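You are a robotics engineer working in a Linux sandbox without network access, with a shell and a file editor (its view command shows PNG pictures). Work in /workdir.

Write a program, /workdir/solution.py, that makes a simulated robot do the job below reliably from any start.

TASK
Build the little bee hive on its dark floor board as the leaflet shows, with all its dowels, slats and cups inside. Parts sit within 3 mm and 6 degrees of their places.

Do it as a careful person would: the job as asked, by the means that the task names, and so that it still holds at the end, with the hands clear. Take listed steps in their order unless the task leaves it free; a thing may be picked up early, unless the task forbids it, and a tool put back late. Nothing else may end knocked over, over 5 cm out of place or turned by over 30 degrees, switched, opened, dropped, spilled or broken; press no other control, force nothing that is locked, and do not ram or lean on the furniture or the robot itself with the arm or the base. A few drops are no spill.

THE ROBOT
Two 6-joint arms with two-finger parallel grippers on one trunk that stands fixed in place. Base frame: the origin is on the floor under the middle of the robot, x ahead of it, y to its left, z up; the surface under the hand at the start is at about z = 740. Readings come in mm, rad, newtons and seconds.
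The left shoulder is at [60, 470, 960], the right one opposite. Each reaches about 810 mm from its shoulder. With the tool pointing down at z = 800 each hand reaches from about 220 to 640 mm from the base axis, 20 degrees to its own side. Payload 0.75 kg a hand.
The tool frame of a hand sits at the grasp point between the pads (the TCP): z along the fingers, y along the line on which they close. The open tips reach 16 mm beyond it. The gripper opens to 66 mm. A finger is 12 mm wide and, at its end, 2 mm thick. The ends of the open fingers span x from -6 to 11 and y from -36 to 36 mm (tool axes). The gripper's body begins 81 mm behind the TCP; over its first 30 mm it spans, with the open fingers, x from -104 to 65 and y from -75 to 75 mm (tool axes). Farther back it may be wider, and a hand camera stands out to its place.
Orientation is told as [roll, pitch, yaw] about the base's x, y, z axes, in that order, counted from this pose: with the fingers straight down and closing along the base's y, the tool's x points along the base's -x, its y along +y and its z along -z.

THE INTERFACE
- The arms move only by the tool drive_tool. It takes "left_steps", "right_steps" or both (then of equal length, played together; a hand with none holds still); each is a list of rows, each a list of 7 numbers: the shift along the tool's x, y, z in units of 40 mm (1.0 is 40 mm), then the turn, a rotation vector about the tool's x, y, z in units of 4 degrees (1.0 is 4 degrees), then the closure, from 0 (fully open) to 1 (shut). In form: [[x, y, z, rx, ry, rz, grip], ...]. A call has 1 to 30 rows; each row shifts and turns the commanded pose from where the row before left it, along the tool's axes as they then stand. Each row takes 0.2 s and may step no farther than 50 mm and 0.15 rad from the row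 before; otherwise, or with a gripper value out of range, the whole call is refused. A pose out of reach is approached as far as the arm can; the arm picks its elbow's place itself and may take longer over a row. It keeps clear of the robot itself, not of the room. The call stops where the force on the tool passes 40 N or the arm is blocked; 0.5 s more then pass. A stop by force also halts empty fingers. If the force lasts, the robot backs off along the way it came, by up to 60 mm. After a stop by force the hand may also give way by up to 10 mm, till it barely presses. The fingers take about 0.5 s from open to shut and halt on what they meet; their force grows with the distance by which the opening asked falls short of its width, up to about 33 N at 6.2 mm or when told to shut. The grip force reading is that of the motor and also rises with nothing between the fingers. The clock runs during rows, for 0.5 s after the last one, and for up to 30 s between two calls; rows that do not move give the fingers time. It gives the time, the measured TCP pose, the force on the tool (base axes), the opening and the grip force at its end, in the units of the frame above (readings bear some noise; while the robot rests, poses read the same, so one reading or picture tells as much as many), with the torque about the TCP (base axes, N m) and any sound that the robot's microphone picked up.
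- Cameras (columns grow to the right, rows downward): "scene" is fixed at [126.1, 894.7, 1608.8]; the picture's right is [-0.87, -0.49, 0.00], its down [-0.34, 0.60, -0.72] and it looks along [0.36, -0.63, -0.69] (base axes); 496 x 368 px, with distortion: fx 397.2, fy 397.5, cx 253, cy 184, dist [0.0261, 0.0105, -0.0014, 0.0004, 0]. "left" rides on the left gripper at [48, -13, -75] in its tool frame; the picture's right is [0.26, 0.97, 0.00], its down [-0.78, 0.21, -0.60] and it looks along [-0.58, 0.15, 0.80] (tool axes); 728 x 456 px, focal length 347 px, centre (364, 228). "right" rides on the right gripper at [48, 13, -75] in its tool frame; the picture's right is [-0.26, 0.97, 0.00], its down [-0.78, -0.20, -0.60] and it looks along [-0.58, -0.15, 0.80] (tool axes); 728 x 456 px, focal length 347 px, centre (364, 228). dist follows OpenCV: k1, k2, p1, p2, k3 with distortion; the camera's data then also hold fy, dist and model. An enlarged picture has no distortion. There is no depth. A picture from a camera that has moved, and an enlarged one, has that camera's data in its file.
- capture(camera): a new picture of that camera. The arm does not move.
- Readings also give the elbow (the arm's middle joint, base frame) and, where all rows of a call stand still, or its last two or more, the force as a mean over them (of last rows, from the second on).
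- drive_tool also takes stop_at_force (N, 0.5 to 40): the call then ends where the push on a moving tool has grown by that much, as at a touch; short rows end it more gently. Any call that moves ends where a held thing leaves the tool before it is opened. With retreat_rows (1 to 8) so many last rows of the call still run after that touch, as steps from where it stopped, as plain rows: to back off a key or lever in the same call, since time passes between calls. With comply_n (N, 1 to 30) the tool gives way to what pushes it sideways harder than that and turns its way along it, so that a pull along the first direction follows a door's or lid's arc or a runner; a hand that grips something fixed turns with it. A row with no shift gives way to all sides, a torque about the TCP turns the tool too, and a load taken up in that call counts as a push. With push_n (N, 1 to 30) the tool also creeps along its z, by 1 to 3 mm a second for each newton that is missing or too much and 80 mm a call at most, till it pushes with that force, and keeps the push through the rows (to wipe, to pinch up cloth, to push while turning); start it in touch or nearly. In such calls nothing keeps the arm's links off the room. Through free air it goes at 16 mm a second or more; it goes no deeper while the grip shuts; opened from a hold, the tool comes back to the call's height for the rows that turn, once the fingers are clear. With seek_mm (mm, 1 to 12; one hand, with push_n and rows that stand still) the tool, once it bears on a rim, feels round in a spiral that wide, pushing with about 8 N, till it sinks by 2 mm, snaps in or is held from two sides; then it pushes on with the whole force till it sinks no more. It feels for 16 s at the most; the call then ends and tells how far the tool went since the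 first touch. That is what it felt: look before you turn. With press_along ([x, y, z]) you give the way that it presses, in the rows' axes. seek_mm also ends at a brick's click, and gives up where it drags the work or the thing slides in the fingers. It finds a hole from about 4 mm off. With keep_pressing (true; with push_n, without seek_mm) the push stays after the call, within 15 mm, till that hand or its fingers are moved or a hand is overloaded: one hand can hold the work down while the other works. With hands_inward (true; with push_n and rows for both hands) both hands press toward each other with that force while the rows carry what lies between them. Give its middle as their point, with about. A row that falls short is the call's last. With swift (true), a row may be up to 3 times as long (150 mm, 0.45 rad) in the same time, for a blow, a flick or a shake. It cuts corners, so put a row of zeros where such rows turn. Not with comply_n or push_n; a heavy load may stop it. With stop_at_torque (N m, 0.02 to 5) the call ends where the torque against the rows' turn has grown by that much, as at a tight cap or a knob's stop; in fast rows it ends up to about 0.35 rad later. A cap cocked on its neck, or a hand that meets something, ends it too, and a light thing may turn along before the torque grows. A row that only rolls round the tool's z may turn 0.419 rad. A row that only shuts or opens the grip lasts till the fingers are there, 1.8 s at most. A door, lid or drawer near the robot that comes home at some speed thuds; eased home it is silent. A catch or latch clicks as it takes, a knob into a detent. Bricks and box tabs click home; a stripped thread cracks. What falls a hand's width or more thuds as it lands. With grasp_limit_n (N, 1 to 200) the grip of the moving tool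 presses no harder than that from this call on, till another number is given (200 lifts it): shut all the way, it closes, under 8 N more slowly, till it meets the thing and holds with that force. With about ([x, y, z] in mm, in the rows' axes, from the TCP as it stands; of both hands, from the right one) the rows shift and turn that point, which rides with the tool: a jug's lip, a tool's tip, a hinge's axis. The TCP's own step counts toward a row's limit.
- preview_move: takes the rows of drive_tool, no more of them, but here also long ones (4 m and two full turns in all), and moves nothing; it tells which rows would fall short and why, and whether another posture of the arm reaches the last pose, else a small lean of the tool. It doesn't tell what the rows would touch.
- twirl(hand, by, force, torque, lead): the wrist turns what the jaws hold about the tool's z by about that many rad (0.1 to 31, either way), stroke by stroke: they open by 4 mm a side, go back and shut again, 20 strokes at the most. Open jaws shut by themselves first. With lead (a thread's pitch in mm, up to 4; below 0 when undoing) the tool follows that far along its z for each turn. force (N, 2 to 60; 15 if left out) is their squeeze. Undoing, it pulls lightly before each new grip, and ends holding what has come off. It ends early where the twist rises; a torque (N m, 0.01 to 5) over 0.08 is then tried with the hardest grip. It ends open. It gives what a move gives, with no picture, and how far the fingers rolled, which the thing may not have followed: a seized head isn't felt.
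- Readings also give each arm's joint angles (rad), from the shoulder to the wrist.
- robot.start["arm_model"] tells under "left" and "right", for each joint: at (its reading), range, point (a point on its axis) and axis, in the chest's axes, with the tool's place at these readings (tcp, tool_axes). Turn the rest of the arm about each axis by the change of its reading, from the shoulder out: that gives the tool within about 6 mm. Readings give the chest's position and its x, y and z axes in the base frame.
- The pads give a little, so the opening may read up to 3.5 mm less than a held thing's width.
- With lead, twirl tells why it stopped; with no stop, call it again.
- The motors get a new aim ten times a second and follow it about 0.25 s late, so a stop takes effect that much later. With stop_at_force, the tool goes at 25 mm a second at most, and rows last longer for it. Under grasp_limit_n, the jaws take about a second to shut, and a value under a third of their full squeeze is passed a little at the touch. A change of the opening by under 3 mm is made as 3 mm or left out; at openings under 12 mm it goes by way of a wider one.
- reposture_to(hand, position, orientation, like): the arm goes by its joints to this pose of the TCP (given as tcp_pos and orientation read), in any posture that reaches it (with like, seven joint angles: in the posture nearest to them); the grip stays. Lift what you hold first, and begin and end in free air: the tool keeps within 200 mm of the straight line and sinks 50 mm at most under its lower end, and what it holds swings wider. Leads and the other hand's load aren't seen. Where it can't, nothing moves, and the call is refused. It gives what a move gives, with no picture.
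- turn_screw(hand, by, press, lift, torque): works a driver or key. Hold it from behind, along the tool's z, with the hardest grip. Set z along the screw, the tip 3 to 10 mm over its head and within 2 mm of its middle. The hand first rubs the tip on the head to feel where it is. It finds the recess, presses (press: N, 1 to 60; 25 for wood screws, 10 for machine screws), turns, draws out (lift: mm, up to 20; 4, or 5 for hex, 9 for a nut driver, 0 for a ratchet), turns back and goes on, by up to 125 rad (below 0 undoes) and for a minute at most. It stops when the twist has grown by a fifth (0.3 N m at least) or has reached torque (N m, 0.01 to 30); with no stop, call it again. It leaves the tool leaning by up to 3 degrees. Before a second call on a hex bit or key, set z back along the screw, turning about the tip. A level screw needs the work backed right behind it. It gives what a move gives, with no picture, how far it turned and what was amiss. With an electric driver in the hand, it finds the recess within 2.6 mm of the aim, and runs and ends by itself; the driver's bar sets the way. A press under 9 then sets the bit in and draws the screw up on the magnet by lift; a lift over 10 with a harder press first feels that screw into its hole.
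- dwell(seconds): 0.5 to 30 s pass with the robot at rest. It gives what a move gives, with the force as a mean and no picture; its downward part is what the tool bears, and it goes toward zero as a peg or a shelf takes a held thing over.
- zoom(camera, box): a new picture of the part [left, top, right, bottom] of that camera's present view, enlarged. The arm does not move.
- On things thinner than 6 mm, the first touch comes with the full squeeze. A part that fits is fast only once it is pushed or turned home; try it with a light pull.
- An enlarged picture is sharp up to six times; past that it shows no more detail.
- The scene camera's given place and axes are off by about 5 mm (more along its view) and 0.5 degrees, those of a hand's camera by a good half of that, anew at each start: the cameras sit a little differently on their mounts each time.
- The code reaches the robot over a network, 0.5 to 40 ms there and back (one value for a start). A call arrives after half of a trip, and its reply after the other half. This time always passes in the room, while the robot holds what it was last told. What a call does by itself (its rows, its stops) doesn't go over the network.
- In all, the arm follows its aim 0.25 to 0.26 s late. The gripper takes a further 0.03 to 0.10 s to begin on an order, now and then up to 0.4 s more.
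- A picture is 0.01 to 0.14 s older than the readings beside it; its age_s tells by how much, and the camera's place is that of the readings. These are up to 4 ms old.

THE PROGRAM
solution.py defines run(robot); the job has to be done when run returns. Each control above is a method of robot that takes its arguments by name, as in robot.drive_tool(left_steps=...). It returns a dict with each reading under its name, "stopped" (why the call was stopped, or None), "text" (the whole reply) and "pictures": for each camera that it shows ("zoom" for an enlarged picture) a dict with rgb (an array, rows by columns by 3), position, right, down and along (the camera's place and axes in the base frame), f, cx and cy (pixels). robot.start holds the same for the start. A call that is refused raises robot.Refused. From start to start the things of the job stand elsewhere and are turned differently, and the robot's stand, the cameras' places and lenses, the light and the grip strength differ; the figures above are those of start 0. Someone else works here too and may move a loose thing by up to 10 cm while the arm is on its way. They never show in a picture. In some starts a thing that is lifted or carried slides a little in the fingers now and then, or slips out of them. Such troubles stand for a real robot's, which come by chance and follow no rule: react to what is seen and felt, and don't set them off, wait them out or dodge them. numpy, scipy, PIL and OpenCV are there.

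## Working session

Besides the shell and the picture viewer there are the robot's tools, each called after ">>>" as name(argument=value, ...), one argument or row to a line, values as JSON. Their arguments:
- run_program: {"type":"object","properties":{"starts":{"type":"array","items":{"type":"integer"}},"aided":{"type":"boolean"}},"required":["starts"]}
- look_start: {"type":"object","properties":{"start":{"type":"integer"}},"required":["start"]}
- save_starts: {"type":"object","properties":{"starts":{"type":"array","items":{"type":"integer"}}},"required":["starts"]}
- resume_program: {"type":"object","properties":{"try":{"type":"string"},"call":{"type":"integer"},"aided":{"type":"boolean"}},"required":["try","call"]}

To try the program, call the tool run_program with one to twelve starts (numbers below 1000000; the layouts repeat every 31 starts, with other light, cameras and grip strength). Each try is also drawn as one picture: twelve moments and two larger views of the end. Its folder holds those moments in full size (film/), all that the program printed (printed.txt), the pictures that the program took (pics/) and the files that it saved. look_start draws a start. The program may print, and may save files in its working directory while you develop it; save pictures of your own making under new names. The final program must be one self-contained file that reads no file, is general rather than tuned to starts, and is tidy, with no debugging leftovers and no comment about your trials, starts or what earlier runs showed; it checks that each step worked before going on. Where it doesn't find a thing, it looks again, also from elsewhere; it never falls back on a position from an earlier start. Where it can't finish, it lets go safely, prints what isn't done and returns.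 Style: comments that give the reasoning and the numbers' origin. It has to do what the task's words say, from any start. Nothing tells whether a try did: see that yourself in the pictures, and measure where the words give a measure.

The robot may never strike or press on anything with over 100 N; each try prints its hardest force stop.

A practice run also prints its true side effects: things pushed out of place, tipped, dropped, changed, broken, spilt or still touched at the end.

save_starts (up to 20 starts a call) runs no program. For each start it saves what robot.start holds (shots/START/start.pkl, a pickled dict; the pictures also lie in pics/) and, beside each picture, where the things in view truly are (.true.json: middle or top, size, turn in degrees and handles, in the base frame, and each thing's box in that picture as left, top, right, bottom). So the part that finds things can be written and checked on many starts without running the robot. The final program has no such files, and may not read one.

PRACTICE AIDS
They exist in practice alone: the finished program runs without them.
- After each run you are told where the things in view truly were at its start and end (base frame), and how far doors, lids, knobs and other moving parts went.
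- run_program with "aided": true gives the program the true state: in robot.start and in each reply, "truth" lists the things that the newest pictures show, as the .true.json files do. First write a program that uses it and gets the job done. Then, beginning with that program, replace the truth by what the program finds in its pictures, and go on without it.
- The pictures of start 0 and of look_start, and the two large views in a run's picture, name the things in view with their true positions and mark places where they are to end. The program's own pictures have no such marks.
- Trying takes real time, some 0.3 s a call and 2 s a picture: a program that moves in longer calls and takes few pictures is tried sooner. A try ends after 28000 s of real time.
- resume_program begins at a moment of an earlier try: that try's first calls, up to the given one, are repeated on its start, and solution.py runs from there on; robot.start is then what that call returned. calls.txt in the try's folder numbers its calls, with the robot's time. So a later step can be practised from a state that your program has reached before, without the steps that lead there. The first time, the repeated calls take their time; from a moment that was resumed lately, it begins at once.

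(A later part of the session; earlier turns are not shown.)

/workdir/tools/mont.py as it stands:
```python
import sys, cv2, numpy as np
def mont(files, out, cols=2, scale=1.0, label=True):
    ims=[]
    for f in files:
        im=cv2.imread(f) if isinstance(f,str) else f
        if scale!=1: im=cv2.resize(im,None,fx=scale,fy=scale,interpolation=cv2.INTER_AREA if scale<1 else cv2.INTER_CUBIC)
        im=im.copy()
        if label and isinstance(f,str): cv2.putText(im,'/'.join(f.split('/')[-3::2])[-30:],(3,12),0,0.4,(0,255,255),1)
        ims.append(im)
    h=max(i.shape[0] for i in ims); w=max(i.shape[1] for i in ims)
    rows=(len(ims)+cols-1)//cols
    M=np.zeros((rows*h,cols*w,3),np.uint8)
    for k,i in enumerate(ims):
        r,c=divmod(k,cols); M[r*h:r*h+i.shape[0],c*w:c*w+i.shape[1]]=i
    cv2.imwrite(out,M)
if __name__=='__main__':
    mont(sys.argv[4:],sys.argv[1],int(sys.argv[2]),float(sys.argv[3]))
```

```bash
cd /workdir && cat src/j_job.py tools/notes.py tools/job_dev.py tools/dev.py
```

```text
# ---------------------------------------------------------------------------------------------
# The job
# ---------------------------------------------------------------------------------------------

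class Seat:
    """How a kind of part goes into its place, which is depth mm below the rim.

    The hand can't be aimed as finely as most parts fit.  So the part comes down off centre and
    leaning (degrees: its +x and its +y side are lower), with its low edge surely inside, and is
    swept across till that edge catches.  A move is x, y, the lowest corner's height over the rim
    and a turn in degrees.  Each way can be mirrored in x and y.
    """

    def __init__(self, depth, lean=(0, 0), moves=((0, 0, 0, 0),), mirrors=(), over=None, let_go=0, within=2.2, stir=False):
        self.depth, self.over, self.let_go, self.within, self.stir = depth, over or (0, 0, depth + 20), let_go, within, stir
        self.ways = [(turn(1, rad(lean[0] * x)) @ turn(0, rad(-lean[1] * y)), np.multiply(moves, (x, y, 1, rad(x * y))))
                     for x, y in mirrors or [(1, 1)]]


CORNERS = list(itertools.product((1, -1), repeat=2))
DOWEL_DEPTH, PUSH = 13.3, 5.0
BOX = Seat(30 - DOWEL_DEPTH, within=1.4, stir=True)
SEATS = dict(
    nest=BOX, brood=BOX, honey=BOX, dowel=Seat(DOWEL_DEPTH, within=1.4, stir=True),
    # The plate is laid against the wall first.  It drops the last 17 mm: no finger fits behind it.
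    plate=Seat(26, (-3, 4), [(-4, -4, 3, 0), (3.5, -4, 3, 0), (3.5, -4, 0, 0), (3, 4, -1, 0), (2, 1, -2, 0)],
               CORNERS[:2], over=(-12, 0, 46), let_go=17),
    # A slat's low end finds its notch, then the notch's end; then the high end is swung into its own.
    slat=Seat(9, (2, 10), [(-4.5, -4.5, 0, 0), (-4.5, 2, -2, 1.2), (3.5, 0, -4, 1.4), (2, 2.5, -5, -1.4), (1, 1, -5, -0.3)],
              CORNERS),
    cup=Seat(5, (5, 5), [(-2.2, -2.2, 0, 0), (2.5, 2.5, -1, 0), (1, 1, -2, 0)], CORNERS, over=(0, 0, 52), stir=True),
    lid=Seat(LID_PLUG, (1.4, 1.4), [(-4, -4, 0, 0), (3.5, -3, -2, 0), (2, 4, -3, 0), (1, 1, -3, 0)], CORNERS),
    bung=Seat(14, (5, 5), [(-2, -2, 0, 0), (2.5, 2.5, -1, 0), (1, 1, -2, 0)], CORNERS, within=1.8, stir=True))


def dowels(box, height):
    return [("dowel", box, (x, y, height - DOWEL_DEPTH)) for x, y in HOLES[::-1]]


STEPS = [*dowels("floor", FLOOR_H), ("nest", "floor", (0, 0, FLOOR_H)), ("plate", "nest", (-83, 0, 4)),
         *[("slat", "nest", (0, y, NEST_H - 9)) for y in NOTCHES], *dowels("nest", NEST_H),
         ("brood", "nest", (0, 0, NEST_H)), *dowels("brood", BROOD_H), ("honey", "brood", (0, 0, BROOD_H)),
         *[("cup", "honey", (x, y, HONEY_FLOOR - 5)) for x, y in CUP_SEATS],
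         ("lid", "honey", (0, 0, HONEY_H - LID_PLUG)), ("bung", "lid", (0, 0, LID_TOP - 14.5))]


class Fitting:
    """Puts the part that an arm holds into its place, which is local on the parent."""

    def __init__(self, worker, arm, parent, local):
        self.worker, self.arm, self.part, self.parent, self.local = worker, arm, arm.held, parent, local
        self.seat, self.floor, self.belief = SEATS[self.part.kind], worker.all("floor")[0], worker.belief
        cloud = self.part.shape.cloud
        self.foot = cloud[cloud[:, 2] < 4] * [1, 1, 0] @ local[:3, :3].T       # in the parent's axes
        self.spin = pose(local[:3, :3])

    def place(self):
        return self.parent.T @ pose(p=self.local[:3, 3])

    def tool(self, x=0, y=0, z=0, yaw=0, lean=np.eye(4)):
        return self.place() @ upright(x, y, z, yaw) @ lean @ self.spin @ inv(self.part.local)

    def now(self):
        """The part's pose against its place."""
        return inv(self.place()) @ self.part.T @ inv(self.spin)

    def height(self):
        return apply(self.now(), self.foot)[:, 2].max()

    def report(self, tag, T=None):
        off = untwist(self.now() if T is None else self.now() @ inv(inv(self.place()) @ T @ self.part.local @ inv(self.spin)))
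        note(" " + tag, deg6(off), "F", self.arm.force, "h %.1f" % self.height())

    def press(self, poses, push=PUSH):
        self.arm.follow(np.vstack([self.arm.line(a, b, 2) for a, b in zip(poses, poses[1:])]), push, onward=True)

    def poses(self, way, above=0):
        lean, moves = way
        rim = self.seat.depth - apply(lean, self.foot)[:, 2].min()
        return [self.tool(x, y, rim + z + above, yaw, lean) for x, y, z, yaw in moves]

    def ways(self):
        """The ways that the arm can take, those with the most room first.  A sweep may push the hive
        along by a mm or so; among equals, one that pushes it back to where it stood is liked best."""
        arm, relief, rated = self.arm, self.worker.relief([self.part]), []
        back = np.clip(apply(inv(self.floor.T), self.worker.home)[:2], -3, 3)
        for way in self.seat.ways:
            T = np.array(self.poses(way) + self.poses(way, 15)[:1])
            room = min(relief.headroom(T, finger_cloud(arm.gap), 2).min(), relief.headroom(T, BODY_CLOUD, 6).min())
            room = min(slack(arm.joints_for(T)).min(), 0.2) + min(room, 5) / 50
            rated.append((room - np.sign(way[1][0, :2]) @ back / 300, way))
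        rated.sort(key=lambda entry: -entry[0])
        note(" ways", np.array([r for r, _ in rated]) * 100)
        return [way for rating, way in rated if rating > min(0.1, rated[0][0] - 0.05)]

    def shake(self):
        """Pushing may have moved the hive on the table, and each box on its dowels."""
        for part in self.worker.parts:
            if part.built and len(part.shape.points) > 800:
                self.belief.loosen(part, spread([1, 1, 0], [0, 0, 0.4]) * (1 if part is self.floor else 0.6))

    def attempt(self, way):
        arm, seat = self.arm, self.seat
        arm.go(self.poses(way, 15)[0])
        for k in range(5):
            arm.approach(self.poses(way, 3)[0])
            if k == 0:
                self.worker.look_in_hand(arm, "rim", 0.2)
            start, corners = self.poses(way, 3)[0], self.foot @ self.spin[:3, :3]
            self.report("rim", start)
            if norm((apply(self.part.T, corners) - apply(start @ self.part.local, corners))[:, :2], axis=1).max() < seat.within:
                break
        poses, free = [start, *self.poses(way)], np.count_nonzero(way[1][:, 2] > 0)
        if free:
            self.press(poses[:free + 1], 0)
        self.press(poses[free:])
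        self.report("swept")
        inside = self.tool(z=max(seat.depth - 3, seat.let_go))
        self.press([poses[-1], inside])
        self.report("in")
        for r in (2.5, 4, 5.5) if seat.stir else ():
            if self.now()[2, 3] > seat.depth - 2.5:
                self.press([inside, *(self.tool(*p) for p in ring(r, seat.depth - 1, 8)[[*range(8), 0]]), inside])
                self.report("stirred")
        if self.now()[2, 3] < seat.depth - 1.5:
            self.press([inside, self.tool(z=seat.let_go)])
        self.shake()
        self.worker.look_in_hand(arm, "home", 1.0)
        self.report("home")
        return self.height() < seat.let_go + min((seat.depth - seat.let_go) / 2, 5) and norm(self.now()[:2, 3]) < 3.5

    def centre(self):
        """A box has some play on its dowels, which mustn't add up from level to level: it is nudged
        till it stands square over the floor board."""
        aim, last = np.zeros(3), self.tool()
        for _ in range(8):
            T = inv(self.floor.T) @ self.part.T @ inv(self.spin)
            off = np.r_[T[:2, 3], yaw_of(T)]
            note(" centre", off * [1, 1, 57.3], "aim", aim * [1, 1, 57.3])
            if norm(off * [1, 1, 70]) < 1:
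                break
            aim = np.clip(aim - 0.7 * off, [-3, -3, -0.03], [3, 3, 0.03])
            self.press([last, last := self.tool(*aim[:2], 0, aim[2])], 0)

    def check(self):
        """Looks at the part after letting go, in doubt from a second side too; tells whether it sits.
        A picture tells little along its rays, so it is the height that counts: the rim guides the rest."""
        part, worker, views = self.part, self.worker, []
        size = np.ptp(part.shape.points, axis=0)
        for _ in range(2):
            self.belief.put(part, self.parent, self.local, spread(0, 0))
            arm = worker.go_to_see(part, apply(part.T, (0, 0, size[2] / 2)), max(150, 1.5 * size.max()), views)
            views.append(worker.look(arm, "check", [part])[0])
            before = self.belief.save()
            free = worker.refit(views[-1], part, spread([1.5, 1.5, 3 + self.seat.let_go / 2], 3))
            self.report("as left %.2f" % free)
            astray, left = self.height() > 2.5 or norm(self.now()[:2, 3]) > 4.5, self.belief.save()
            self.belief.restore(before)
            seated = worker.refit(views[-1], part, spread([0.8, 0.8, 0.3], [0.15, 0.15, 0.5] if size.max() > 100 else 1.5))
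            self.report("as seated %.2f" % seated)
            if seated and (not astray or seated > free - 0.03):
                return True
            self.belief.restore(left)
            if free and not astray:
                return True
        part.lost = not free
        return False

    def run(self):
        arm, seat = self.arm, self.seat
        self.worker.travel(arm, self.tool(*seat.over))
        self.worker.look_in_hand(arm, "over", 0.4)
        if self.floor.lost:
            raise Trouble("the hive isn't where it was")
        ways = self.ways()
        for k in range(5):
            if self.attempt(ways[k % len(ways)]):
                if arm.load:
                    self.centre()
                self.worker.let_go(arm, self.parent)
                return self.check()
            arm.go(shift(z=seat.depth + 12 - self.now()[2, 3]) @ arm.tool.T, 8)
        raise Trouble("the %s doesn't go in" % self.part.kind)


class Builder(Worker):
    def choose(self, kind, goal, lift):
        """Of like parts, the one that is easy to take now and would be hard to get at later."""
        loose = [part for part in self.all(kind) if not part.built]
        hive = apply(self.all("floor")[0].T, grid(-80, 80, -80, 80, 0, 140, 1000))

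        def cost(part):
            leg = plan_leg(self, part, goal, lift, 1)
            later = Relief([hive, *pieces_of(other for other in self.parts if other is not part)])
            later = Stances(list(self.arms.values()), HANDLING[kind], part.T[None], later).cost.min()
            return (leg.cost if leg else 100) - min(later, 25) * (kind == "dowel")

        return min(loose, key=cost) if len(loose) > 1 else loose[0]

    def put_aside(self, arm):
        """Stands the held part on the nearest free spot that suits the grasp as it now is."""
        part, how, relief = arm.held, HANDLING[arm.held.kind], self.relief([arm.held])
        spots, tight = (x[:100000 // len(how.turns)] for x in free_spots(self, part, relief))
        spots, tight = (spots[:, None] @ how.turns).reshape(-1, 4, 4), np.repeat(tight, len(how.turns))
        cost = awkwardness(arm, how, spots @ inv(part.local), relief, 30) + tight
        cost += norm(spots[:, :3, 3] - part.T[:3, 3], axis=1) / 200
        if not np.isfinite(cost).any():
            raise Trouble("there is no room to set the %s down" % part.kind)
        self.set_down(arm, spots[np.argmin(cost)])

    def recover(self):
        """After trouble: gets the hand empty and clear."""
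        arm = self.working
        if arm.held and arm.gap < HANDLING[arm.held.kind].width - 4:        # it has slipped out
            self.belief.put(arm.held, None, upright(*arm.held.T[:2, 3], TABLE, yaw_of(arm.held.T)), spread(0, 0))
            arm.held.lost, arm.held = True, None
        if not arm.held and arm.grip == 1:
            arm.set_grip(arm.gap + 14)
        self.rise(arm)
        if arm.held:
            self.put_aside(arm)

    def put_in(self, kind, base, at):
        parent, seat, part, troubled, setbacks = self.all(base)[0], SEATS[kind], None, False, 0
        for _ in range(12):
            try:
                if troubled:
                    self.recover()
                    troubled = False
                for lost in [p for p in self.parts if p.lost]:
                    self.search(lost)
                goal, lift = parent.T @ shift(*at) @ shift(z=seat.let_go), seat.over[2] - seat.let_go
                part = part or self.choose(kind, goal, lift)
                leg = plan_leg(self, part, goal, lift, chance=setbacks)
                if not leg:
                    raise Trouble("no hand can bring the %s to its place" % kind)
                note("LEG", kind, leg.arm.hand, leg.final, "tilt %.0f" % np.degrees(np.arcsin(-leg.grasp[2, 0])), part.T[:3, 3], leg.end[:3, 3])
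                local = shift(z=-seat.let_go) @ inv(parent.T) @ leg.end
                self.pick(part, leg)
                save_note(self, "picked", (part, leg, parent, local))
                if not leg.final:
                    self.set_down(leg.arm, leg.end)
                elif Fitting(self, leg.arm, parent, local).run():
                    part.built = True
                    return
            except Trouble as trouble:
                note("TROUBLE", trouble)
                troubled, setbacks = True, setbacks + 1
        raise Trouble("the %s isn't in its place" % kind)

import pickle
LOG=None; PICS=None; CALLS=[0,0.]; TAG=['']; MOVES=[]; SAVE=[None]
np.set_printoptions(precision=1,suppress=True,linewidth=190,floatmode='fixed')
def deg6(x): return np.r_[x[:3],np.degrees(x[3:])]
def note(*a):
    if LOG: print('%d'%CALLS[0],*a,file=LOG,flush=True)
def move_note(arm,path,aims,pushes,onward):
    if LOG: pickle.dump(dict(call=CALLS[0],hand=arm.hand,path=np.array(path),aims=np.array(aims),push=np.max(pushes),onward=onward,q=arm.q,way=arm.way,learnt=arm.lag.x.copy(),load=arm.load if arm.held else 0,at=apply(arm.held.local,(0,0,20)) if arm.held else None,force=arm.force),open('moves.pkl','ab'))
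def save_note(w,tag,extra=None):
    if SAVE[0]: SAVE[0](w,tag,extra)
def state_note(w,view,tag):
    TAG[0]=tag
    if SAVE[0]: SAVE[0](w,None,view)
def picture_note(view,fit,seen):
    note('  see',TAG[0],' '.join('%s%.0f/%d'%(p.kind[:2],100*q,n) for p,(q,n) in seen.items() if n>5))
    if PICS:
        im=view.rgb[:,:,::-1].copy()
        for e in fit.edges if fit else ():
            for (u,v),h in zip(e.uv,e.hits()): cv2.circle(im,(int(u*16),int(v*16)),14,(0,255,0) if h>.4 else (255,0,255),-1,cv2.LINE_AA,4)
        cv2.putText(im,'%d %s'%(CALLS[0],TAG[0]),(4,450),0,.6,(0,255,255),2); cv2.imwrite('%s/%04d.jpg'%(PICS,CALLS[0]),im,[cv2.IMWRITE_JPEG_QUALITY,88])
import sys; sys.path.insert(0,'/workdir/tools')
from dev import *
import traceback
def run(robot):
    R=setup(robot); w=Builder(R)
    try:
        w.survey(); checkpoint(w,'survey'); note('PARTS',' '.join(p.kind for p in w.parts))
        for k,step in enumerate(STEPS):
            R.limit=hv.CALLS[0]+220
            w.put_in(*step)
            checkpoint(w,'step %d'%k)
        w.travel(w.working,w.working.polar(*PARKED))
    except Exception:
        note(traceback.format_exc()); checkpoint(w,'failed')
import sys,os,time,json,pickle
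os.environ.setdefault('OMP_NUM_THREADS','1'); sys.path.insert(0,'/workdir/tools')
import numpy as np, cv2
from hive import *
import hive as hv
from mont import mont
np.set_printoptions(precision=2,suppress=True,linewidth=190)
KIND={'nest box':'nest','brood box':'brood','honey box':'honey','hive lid':'lid','hive dowel':'dowel','entrance plate':'plate','bamboo slat':'slat','feeder cup':'cup','vent bung':'bung','hive floor':'floor','slat rest':'rest','dowel block':'tray'}
def tpose(t):
    k=KIND.get(t['name']); c=t['centre']
    P=upright(c[0],c[1],t['foot_top_z'][0],rad(t['yaw']+90))
    return k,P@shift({'nest':5,'plate':7.5,'floor':7.5}.get(k,0))
def truth(s):
    T={}
    for c in ['scene','left','right']:
        for t in json.load(open(f'/workdir/shots/{s%31}/pics/000_{c}.true.json'))['things']: T[(t['name'],tuple(t['centre']))]=t
    return [x for x in map(tpose,T.values()) if x[0]]
def deg6(x): return np.r_[x[:3],np.degrees(x[3:])]
def draw(fit,scale=1,im=None):
    view=fit.view
    if im is None:
        im=view.rgb[:,:,::-1].copy(); im[view.robot>0]=im[view.robot>0]*.7+np.array([50,0,0])
        if scale!=1: im=cv2.resize(im,None,fx=scale,fy=scale,interpolation=cv2.INTER_CUBIC)
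    for e in fit.edges:
        for (u,v),h in zip(e.uv,e.hits()):
            cv2.circle(im,(int(((u+.5)*scale-.5)*16),int(((v+.5)*scale-.5)*16)),14,(0,255,0) if h>.4 else (255,0,255),-1,cv2.LINE_AA,4)
    return im
class Rec:
    """records all replies"""
    def __init__(s,robot): s.r=robot; s.start=robot.start; s.Refused=robot.Refused; s.log=[]
    def __getattr__(s,n):
        def f(**k):
            r=getattr(s.r,n)(**k); s.log.append((n,k,r)); return r
        return f
class Play:
    def __init__(s,start,log): s.start=start; s.log=list(log); s.Refused=RuntimeError
    def __getattr__(s,n):
        def f(**k):
            m,_,r=s.log.pop(0); assert m==n,(m,n); return r
        return f
def startno(): return int(os.getcwd().split('start')[-1].split('_')[0])
np.set_printoptions(precision=1,suppress=True,linewidth=190,floatmode='fixed')
class Count:
    """counts calls; logs stops, sounds and the truth"""
    def __init__(s,robot): s.r=robot; s.start=robot.start; s.Refused=robot.Refused; s.known={}; s.limit=1e9
    def __getattr__(s,n):
        if n.startswith('__'): raise AttributeError(n)
        def f(**k):
            if hv.CALLS[0]>s.limit: raise RuntimeError('too many calls')
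            r=getattr(s.r,n)(**k); hv.CALLS[0]+=1; hv.CALLS[1]=r.get('clock',hv.CALLS[1])
            extra=[l for l in r['text'].split('\n') if l.strip() and l.split(':')[0] not in s.start and not l.startswith(('left_','right_','chest','clock'))]
            if n not in('capture','zoom') and (r['stopped'] or 'out of reach' in r['text'] or any('sound' in l or 'hear' in l or 'thud' in l or 'click' in l for l in extra) or n!='drive_tool' or 'push_n' in k): note('   REPLY',r['stopped'],' | '.join(extra)[:400])
            pickle.dump((hv.CALLS[0],n,k,{a:({c:{x:y for x,y in p.items() if x!='rgb'} for c,p in b.items()} if a=='pictures' else b) for a,b in r.items() if a not in('text','truth')}),open('replies.pkl','ab'))
            if n=='capture' and r.get('truth'): pickle.dump((hv.CALLS[0],r['truth']),open('truth.pkl','ab'))
            return r
        return f
def setup(robot):
    hv.LOG=open('log.txt','w'); os.makedirs('see',exist_ok=True); os.makedirs('ck',exist_ok=True); hv.PICS='see'; hv.SAVE[0]=checkpoint; return Count(robot)
def bind(w,R):
    w.robot=R
    for a in w.arms.values(): a.robot=R
class Slim(pickle.Pickler):
    def persistent_id(s,o):
        if isinstance(o,Shape):
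            for k,v in SHAPES.items():
                if v is o: return k
class Fat(pickle.Unpickler):
    def persistent_load(s,k): return SHAPES[k]
def checkpoint(w,tag='',extra=None):
    R=w.robot; bind(w,None)
    if tag is None: smooth=extra.smooth; extra.smooth=None
    with open('ck/%s%04d.pkl'%('v' if tag is None else '',hv.CALLS[0]),'wb') as f: Slim(f).dump((w,hv.CALLS,extra))
    bind(w,R)
    if tag is None: extra.smooth=smooth
    else: note('CHECKPOINT',tag,'t=%.0f cpu=%.0f'%(hv.CALLS[1],time.process_time()))
def resume(R,path):
    w,c,extra=Fat(open(path,'rb')).load(); hv.CALLS[:]=c; bind(w,R)
    if isinstance(extra,View): extra.smooth=cv2.GaussianBlur(extra.rgb.astype(np.float32),(0,0),0.8)
    return w,extra
def unpickle(path):
    out=[]
    with open(path,'rb') as f:
        while True:
            try: out.append(pickle.load(f))
            except EOFError: return out
```

```bash
cd /workdir && head -150 runs/020_start9/log.txt | cut -c1-170; cat tools/survey_test.py tools/sum.sh tools/pics.py tools/tr.py; ls runs | tr '\n' ' '
```

```text
1 travel left 12 [ 0.0 -0.9 -1.4  0.1  0.0 -0.0]
10 travel right 14 [ 1.2  0.9 -0.6 -0.1  0.2  0.1]
19 travel left 13 [-0.2 -0.1 -0.0  0.1  0.3 -0.2]
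21 travel left 6 [-0.6  0.5  0.2  0.2  0.1 -0.1]
23 travel left 6 [-0.3 -1.4 -0.4  0.1  0.0 -0.1]
25 travel left 8 [-0.6  2.5 -1.4  0.5  0.4  0.2]
27 travel left 6 [ 0.4 -0.6 -0.3 -0.0  0.1  0.1]
29 travel left 6 [-0.3 -1.7  0.4 -0.1  0.0 -0.2]
31 travel left 6 [ 0.1  1.1 -0.3  0.1  0.2 -0.0]
33 travel left 6 [-2.1  0.1 -2.3  0.0  0.2 -0.1]
35 travel left 6 [-1.0 -1.1 -0.8 -0.0  0.0 -0.2]
37 travel left 8 [ 0.6  2.8 -4.2 -0.1  0.1  0.4]
39 travel left 6 [-0.2  0.2  1.9  0.0 -0.1 -0.1]
41 travel left 6 [ 1.4  1.1  1.1  0.1 -0.2 -0.1]
43 travel left 7 [ 0.5 -0.5  1.2 -0.1  0.2 -0.1]
44 travel right 13 [-1.1  0.7 -1.2 -0.1  0.3  0.2]
46 travel right 6 [-1.7 -1.9 -1.2 -0.4  0.2  0.1]
48 travel right 6 [ 0.4  0.2 -0.9 -0.0 -0.2  0.1]
50 travel right 8 [ 1.5  1.0  2.4  0.3 -0.5 -0.4]
52 travel right 6 [ 1.2 -0.3 -1.6  0.0  0.2 -0.3]
54 travel right 6 [-0.3 -0.6  0.2 -0.1 -0.2  0.1]
56 travel right 6 [-0.8  0.3 -0.1 -0.0  0.3  0.1]
58 travel right 6 [-0.8 -0.0 -0.9  0.1  0.2  0.3]
60 travel right 6 [-1.0 -1.0 -0.8 -0.1  0.1 -0.3]
62 travel right 8 [-1.6 -0.2  0.8 -0.1  0.1  0.0]
64 travel right 6 [ 1.0 -0.4  1.5 -0.0 -0.1  0.1]
66 travel right 6 [-0.3  0.5  0.4  0.1 -0.0  0.1]
68 travel right 7 [ 0.5  0.9  1.2  0.0  0.2 -0.2]
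68 score 1.3
68 confirm nest 0 [597.0 325.0] [605.0 340.0] 0.89 88
68 confirm nest 1 [597.0 325.0] [605.0 339.0] 0.63 -63
68 confirm nest 2 [597.0 325.0] [607.0 340.0] 0.85 -28
68 confirm nest 3 [597.0 325.0] [606.0 341.0] 0.62 -77
68 score 0.9
68 confirm lid 0 [ 573.0 -347.0] [ 573.0 -347.0] 0.28 -167
68 confirm lid 1 [ 573.0 -347.0] [ 584.0 -359.0] 0.92 202
68 score 8.3
68 confirm brood 0 [527.0 591.0] [523.0 592.0] 0.87 -29
68 confirm brood 1 [527.0 591.0] [523.0 592.0] 0.84 -47
68 confirm brood 2 [527.0 591.0] [523.0 592.0] 0.84 -41
68 confirm brood 3 [527.0 591.0] [523.0 592.0] 0.94 41
68 score 10.9
68 confirm honey 0 [ 606.0 -132.0] [ 609.0 -132.0] 0.9 74
68 confirm honey 1 [ 606.0 -132.0] [ 609.0 -132.0] 0.78 -55
68 confirm honey 2 [ 606.0 -132.0] [ 609.0 -131.0] 0.78 -26
68 confirm honey 3 [ 606.0 -132.0] [ 609.0 -132.0] 0.74 -41
68 score 5.9
68 confirm floor 0 [496.0 125.0] [500.0 125.0] 0.63 -32
68 confirm floor 1 [496.0 125.0] [497.0 116.0] 0.68 -24
68 confirm floor 2 [496.0 125.0] [499.0 111.0] 0.54 -31
68 confirm floor 3 [496.0 125.0] [510.0 116.0] 0.71 1
68 score 4.1
68 confirm tray 0 [363.0 321.0] [359.0 325.0] 0.63 -34
68 confirm tray 2 [363.0 321.0] [359.0 325.0] 0.89 172
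68 score 12.1
68 confirm leaflet 0 [749.0 402.0] [742.0 405.0] 0.92 0
68 score 4.5
68 confirm slat 0 [ 331.0 -119.0] [ 334.0 -118.0] 0.8 0
68 score 4.3
68 confirm slat 0 [322.0 -34.0] [331.0 -35.0] 0.77 0
68 score 4.1
68 confirm slat 0 [320.0 -78.0] [329.0 -77.0] 0.76 0
68 score 1
68 confirm rest 0 [329.0 -77.0] [329.0 -77.0] 0.7 0
68 score 1.4
68 confirm plate 0 [262.0 103.0] [262.0 102.0] 0.66 -12
68 confirm plate 2 [262.0 103.0] [262.0 102.0] 0.74 15
68 score 1.4
68 confirm cup 0 [ 346.0 -277.0] [ 347.0 -276.0] 0.42 0
68 score 1.3
68 confirm cup 0 [ 310.0 -176.0] [ 312.0 -177.0] 0.69 0
68 score 2.7
68 confirm bung 0 [344.0 133.0] [351.0 134.0] 0.69 0
68 score 3.9
68 confirm dowel 0 [440.0 436.0] [439.0 437.0] 0.73 0
68 score 2.7
68 confirm dowel 0 [287.0 264.0] [285.0 267.0] 0.63 0
68 score 2.6
68 confirm dowel 0 [263.0 383.0] [262.0 384.0] 0.65 0
68 score 2.4
68 confirm dowel 0 [628.0  98.0] [625.0  99.0] 0.77 0
68 score 2.2
68 confirm dowel 0 [281.0 235.0] [285.0 233.0] 0.67 0
68 score 1.5
68 confirm dowel 0 [ 514.0 -956.0] [ 514.0 -956.0] 0.39 0
68 score 1.3
68 confirm dowel 0 [348.0 -91.0] [348.0 -91.0] 0.41 0
68 score 1.2
68 confirm dowel 0 [ 571.0 -940.0] [ 572.0 -938.0] 0.4 0
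68 edge 226.20211988235337 246.2021198823534
68 CHECKPOINT survey t=71 cpu=25
68 PARTS nest lid brood honey floor tray leaflet slat slat slat rest plate cup bung dowel dowel dowel dowel dowel
68 LEG dowel left True tilt 35 [624.2  99.2 740.0] [454.8  47.4 756.7]
69 travel left 23 [-3.0 -1.0 -0.4 -0.0 -0.2 -0.2]
70   see hover ho71/102 fl20/70 do74/95
70   see hover ho71/102 fl40/114 do74/95
70 TROUBLE something isn't where it was
72 travel left 13 [-1.5  0.7 -0.9  0.2  0.1 -0.4]
73   see search ne69/254 br79/140 ho53/200 fl36/178 tr93/145 bu24/10 do74/54 do71/14
73   see search ne69/253 br80/138 ho48/202 fl90/174 tr93/144 bu25/10 do74/54 do75/19
73 LEG dowel left True tilt 35 [623.6 100.1 740.0] [437.4  48.0 756.6]
74 travel left 13 [ 1.7  1.9 -1.1  0.4  0.5  0.6]
75   see hover ho73/85 fl99/8 do75/95
77  near [-1.8 -0.2 -2.4  0.2  0.2 -0.1]
79   see down ho96/17 fl99/105 do84/127
79  down [ 1.8 -0.2  1.3 -0.0 -0.2 -1.3] [-6.8  3.7  2.2]
80  gap 8.5 [ 2.3 -0.3  2.0 -0.0 -0.3 -1.3]
82   see lifted ho65/109 fl89/12 do84/95
82    slid [ 0.0 -0.1  0.2 -0.2  0.2  0.1]
82 CHECKPOINT picked t=117 cpu=27
83 travel left 16 [-0.3  0.8  1.3 -0.2 -0.1 -0.1]
84   see over ne86/77 ho44/192 fl97/124 do85/95
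84    slid [ 0.2 -0.0 -0.0 -0.1  0.0  0.1]
84  ways [30.0]
87   see rim ne78/61 ho43/163 fl97/105 do84/96
87    slid [ 0.0 -0.0  0.0  0.0  0.1 -0.0]
87  rim [ 0.6  2.6 -0.9  0.1  0.1  0.1] F [0.6 0.7 1.1] h 15.4
88  rim [ 1.0 -0.5  0.3 -0.2  0.0 -0.1] F [ 0.6 -0.2  2.1] h 16.6
89  swept [-0.9  0.6 11.9  0.2  0.3 -0.1] F [-0.7  1.4  4.1] h 11.9
90  in [-0.7  0.3  8.4  0.2  0.2 -0.2] F [ 1.8 -0.4  3.4] h 8.5
92   see home ne55/47 ho33/124 fl92/75 do92/46
92    slid [ 0.0 -0.0 -0.1 -0.0 -0.0  0.0]
92  home [-0.9  0.3 -0.3  0.2  0.2 -0.1] F [-0.5 -0.2  4.6] h -0.3
97 travel left 9 [ 0.7 -1.8  3.8 -0.4 -0.1  0.0]
98   see check ne76/40 ho43/121 fl92/114 sl14/37 sl10/21
98   refit dowel 89/63
98  as left 0.89 [-0.2 -0.1 -0.0 -0.1 -1.1 -0.0] F [-0.2  0.3  1.4] h 0.1
98   refit dowel 89/64
98  as seated 0.89 [-0.2 -0.1 -0.0 -0.0 -0.6 -0.0] F [-0.2  0.3  1.4] h 0.0
98 CHECKPOINT step 0 t=136 cpu=28
100 travel left 7 [ 0.5  1.2 -0.4  0.0 -0.0 -0.0]
101   see search li30/118 ho43/241 fl95/56
103 travel left 17 [2.0 1.4 0.3 0.0 0.1 0.4]
104   see search li58/148 ho66/218 fl90/13
106 travel left 8 [ 0.2 -1.4 -0.3  0.1 -0.2 -0.0]
107   see search ho49/55 fl97/123 sl73/73 sl75/93 sl69/81 re19/55 cu25/33 bu36/9 do88/36
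107 LEG dowel left True tilt 10 [438.9 436.3 740.0] [438.5 188.0 756.6]
109 travel left 29 [ 0.1 -0.5 -0.5 -0.1  0.3 -0.4]
110   see hover br89/123 tr94/258 do73/62 do81/80
110 TROUBLE something isn't where it was
112 travel left 20 [ 0.6  1.2 -0.1 -0.0 -0.1  0.1]
113   see search ne65/224 fl89/172 tr88/18 sl28/69 sl23/66 sl30/66 re16/119 pl35/167 cu13/60 bu38/33 do71/22
115 travel left 21 [0.1 0.6 0.6 0.1 0.1 0.0]
116   see search li34/67 ho53/231 sl75/85 sl71/110 sl73/95 re19/99 cu12/43
116 score 1
116 confirm rest 0 [327.0 -77.0] [327.0 -77.0] 0.36 10
118 travel left 17 [-0.7 -0.4 -0.1  0.1  0.1 -0.3]
119   see search ne67/54 ho43/139 fl92/141 sl74/84 sl73/102 sl83/90 re28/135 cu7/95 bu14/68
119 score 1
119 confirm rest 0 [327.0 -77.0] [308.0 -98.0] 0.37 10
import sys; sys.path.insert(0,'/workdir/tools')
from replay import *
for s in map(int,sys.argv[1:]):
    st,log=pickle.load(open(f'/workdir/runs/{"013" if s not in (4,6,15) else "012"}_start{s}/survey.pkl','rb'))
    class R: start=st; Refused=RuntimeError
    R=R(); b=Bench(R); views=feed(b.belief,b.arms,R,log,8); hv.LOG=open(f'/tmp/h{s}.log','w'); t=time.time()
    for arm in b.arms.values():
        own=[v for v in views if v.arm is arm]
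        for kind in ('nest','brood','honey','lid')[::-SIDE[arm.hand]]:
            if not arm.aligned and not b.all(kind): b.hunt(kind,own,1); b.align(own)
    for kind,n in THINGS.items():
        if n>len(b.all(kind)): got=b.hunt(kind,views,n-len(b.all(kind)))
        if kind=='floor': b.align(views)
    b.find_area(views); tr=truth(s); o=[]
    d=np.median([p.T[:2,3]-T[:2,3] for p in b.parts for k,T in tr if k==p.kind and THINGS[k]==1],0)
    for p in b.parts:
        c=[T for k,T in tr if k==p.kind]
        if c:
            T=min(c,key=lambda T:norm(T[:2,3]-p.T[:2,3])); m={'lid':180,'slat':180}.get(p.kind,360); e=norm(p.T[:2,3]-T[:2,3]-d); a=0 if p.kind in('dowel','cup','bung') else (np.degrees(yaw_of(p.T)-yaw_of(T))+m/2)%m-m/2
            if e>14 or abs(a)>2: o.append('BAD %s@%.0f,%.0f %.0f/%.1f'%(p.kind[:2],*p.T[:2,3],e,a))
        elif p.kind!='tray': o.append('%s@%.0f,%.0f/%.0f'%(p.kind[:2],*(p.T[:2,3]-d),np.degrees(yaw_of(p.T))))
    print(s,'%.0fs'%(time.time()-t),len(b.parts),d.round(),' '.join(o),flush=True)
    pickle.dump(([(p.kind,p.T) for p in b.parts],b.area),open(f'/workdir/shots/layout{s}.pkl','wb'))
#!/bin/bash
# sum.sh run : steps, troubles
grep -E "TROUBLE|FOUND|CHECKPOINT (step|failed)|Error|REPLY" runs/$1/log.txt | sed -E 's/CHECKPOINT //; s/ +/ /g; s/ cpu=[0-9]+//' | cut -c1-${2:-110} | awk '{k=$0; sub(/^[0-9]+ /,"",k); if(k==p){n++}else{if(n)printf " (x%d)",n+1; printf "%s%s",(k~/^step/?" | ":"\n"),$0; n=0}; p=k} END{print ""}' | sed -E 's/ t=[0-9]+//g'
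import sys,glob; sys.path.insert(0,'/workdir/tools')
from mont import *
run=sys.argv[1]; cols=int(sys.argv[2]); scale=float(sys.argv[3]); fs=[]
for a in sys.argv[4:]:
    r,a=a.split(':') if ':' in a else (run,a)
    lo,hi=(a.split('-')+[a])[:2]
    fs+=[f for f in sorted(glob.glob('/workdir/runs/%s/see/*.jpg'%r)) if int(lo)<=int(f[-8:-4])<=int(hi)]
mont(fs,'/workdir/view/a.png',cols,scale,False); print([f[-8:-4] for f in fs])
import sys; sys.path.insert(0,'/workdir/tools')
from dev import *
import collections
def history(run):
    H=collections.defaultdict(list)
    for c,T in unpickle('/workdir/runs/%s/truth.pkl'%run):
        T=T['things'] if isinstance(T,dict) else T
        for t in T: H[t['name']].append((c,t))
    return H
if __name__=='__main__':
  for run in sys.argv[2:]:
    H=history(run); last=None; out=[]
    for c,t in H[sys.argv[1]]:
        v=np.r_[t['centre'],t['yaw']]
        if last is None or np.abs(v-last).max()>.9: out.append('%d:%s'%(c,' '.join('%g'%x for x in (v if last is None else (v-first).round(1))))); first=v if last is None else first; last=v
    print(run,' | '.join(out)[:600])
002_start1 003_start0 004_start0 004_start1 004_start2 004_start3 005_start0 006_start0 007_start0 007_start1 007_start3 007_start5 008_start0 008_start1 008_start2 009_start0 009_start1 010_start0 011_start0 012_start0 012_start1 012_start10 012_start15 012_start4 012_start6 013_start0 013_start1 013_start10 013_start11 013_start13 013_start14 013_start2 013_start3 013_start5 013_start7 013_start8 013_start9 014_start1 015_start1 015_start10 015_start11 015_start15 015_start6 015_start8 016_start1 016_start10 016_start11 016_start15 016_start6 016_start8 017_start1 017_start8 018_start1 018_start10 018_start11 018_start15 018_start6 018_start8 019_start0 020_start12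 020_start13 020_start14 020_start16 020_start17 020_start2 020_start3 020_start31 020_start4 020_start5 020_start7 020_start9 
```

```bash
cd /workdir && cat tools/replay.py; ls runs/020_start9 runs/020_start9/pics | head -40; ls runs/020_start9/ck | head; df -h . | tail -1; nproc
```

```text
from dev import *
def load(s,run='012'):
    st,log=pickle.load(open(f'/workdir/runs/{run}_start{s}/survey.pkl','rb'))
    class R: start=st; Refused=RuntimeError
    R=R(); B=Belief(); arms={h:Arm(R,B,h) for h in SIDE}
    return B,arms,feed(B,arms,R,log,8)
def feed(B,arms,R,log,mounts=0):
    views=[]; n=0
    for name,k,r in log:
        if name=='drive_tool':
            a=arms[[x for x in k if x.endswith('_steps')][0][:-6]]; a.note(r)
        elif k['camera']!='scene':
            a=arms[k['camera']]; R.capture=R.zoom=lambda **kw:r; n+=1
            if n<=mounts:
                a.tips.shape=finger_edges(a.gap); f=Fit(a.picture(masked=False),[a.tips])
                if f.quality()[0]>.6: f.accept()
                else: print('mount fit poor',f.quality())
            else:
                v=a.picture(k.get("box")); views.append(v)
    return views
FLOOR={0:(500,120),1:(500,120),4:(550,-30),6:(500,220),10:(600,120),15:(550,-30)}
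def seeded(s):
    B,arms,views=load(s); parts=[]
    tr=truth(s)+[('floor',upright(*FLOOR[s],740)),('tray',upright(FLOOR[s][0]-135,FLOOR[s][1]+205,740))]+([('bung',upright(414,529,740) if s==0 else upright(289,416,740))] if s<2 else [])
    for k,T in tr: parts.append(Part(B,k,None,T,spread([8,8,0],[0,0,.5]) if k in('floor','tray') else spread([.5,.5,0],[0,0,.5])))
    big=[p for p in parts if p.kind in('nest','brood','honey','lid')]
    for rnd in range(2):
        for v in views:
            v.arm.suppose(v.q); f=Fit(v,big if rnd==0 else big+[p for p in parts if p.kind in('floor','tray')],parts,8000); q=f.quality()
            if q[0]>.65 and q[1]>80: f.accept()
            v.qual=q
    return B,arms,views,parts
runs/020_start9:
calls.txt
ck
film
film.png
log.txt
moves.pkl
pics
printed.txt
replies.pkl
see
solution.py
truth.pkl

runs/020_start9/pics:
000_left.json
000_left.png
000_right.json
000_right.png
000_scene.json
000_scene.png
003_left.json
003_left.png
005_left.json
005_left.png
008_left.json
008_left.png
010_left.json
010_left.png
014_right.json
014_right.png
016_right.json
016_right.png
018_right.json
018_right.png
020_right.json
020_right.png
023_left.json
023_left.png
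026_left.json
0068.pkl
0082.pkl
0098.pkl
0185.pkl
0202.pkl
0211.pkl
0228.pkl
0250.pkl
0267.pkl
0276.pkl
/dev/vda        252G   46G   37G  56% /
2
```

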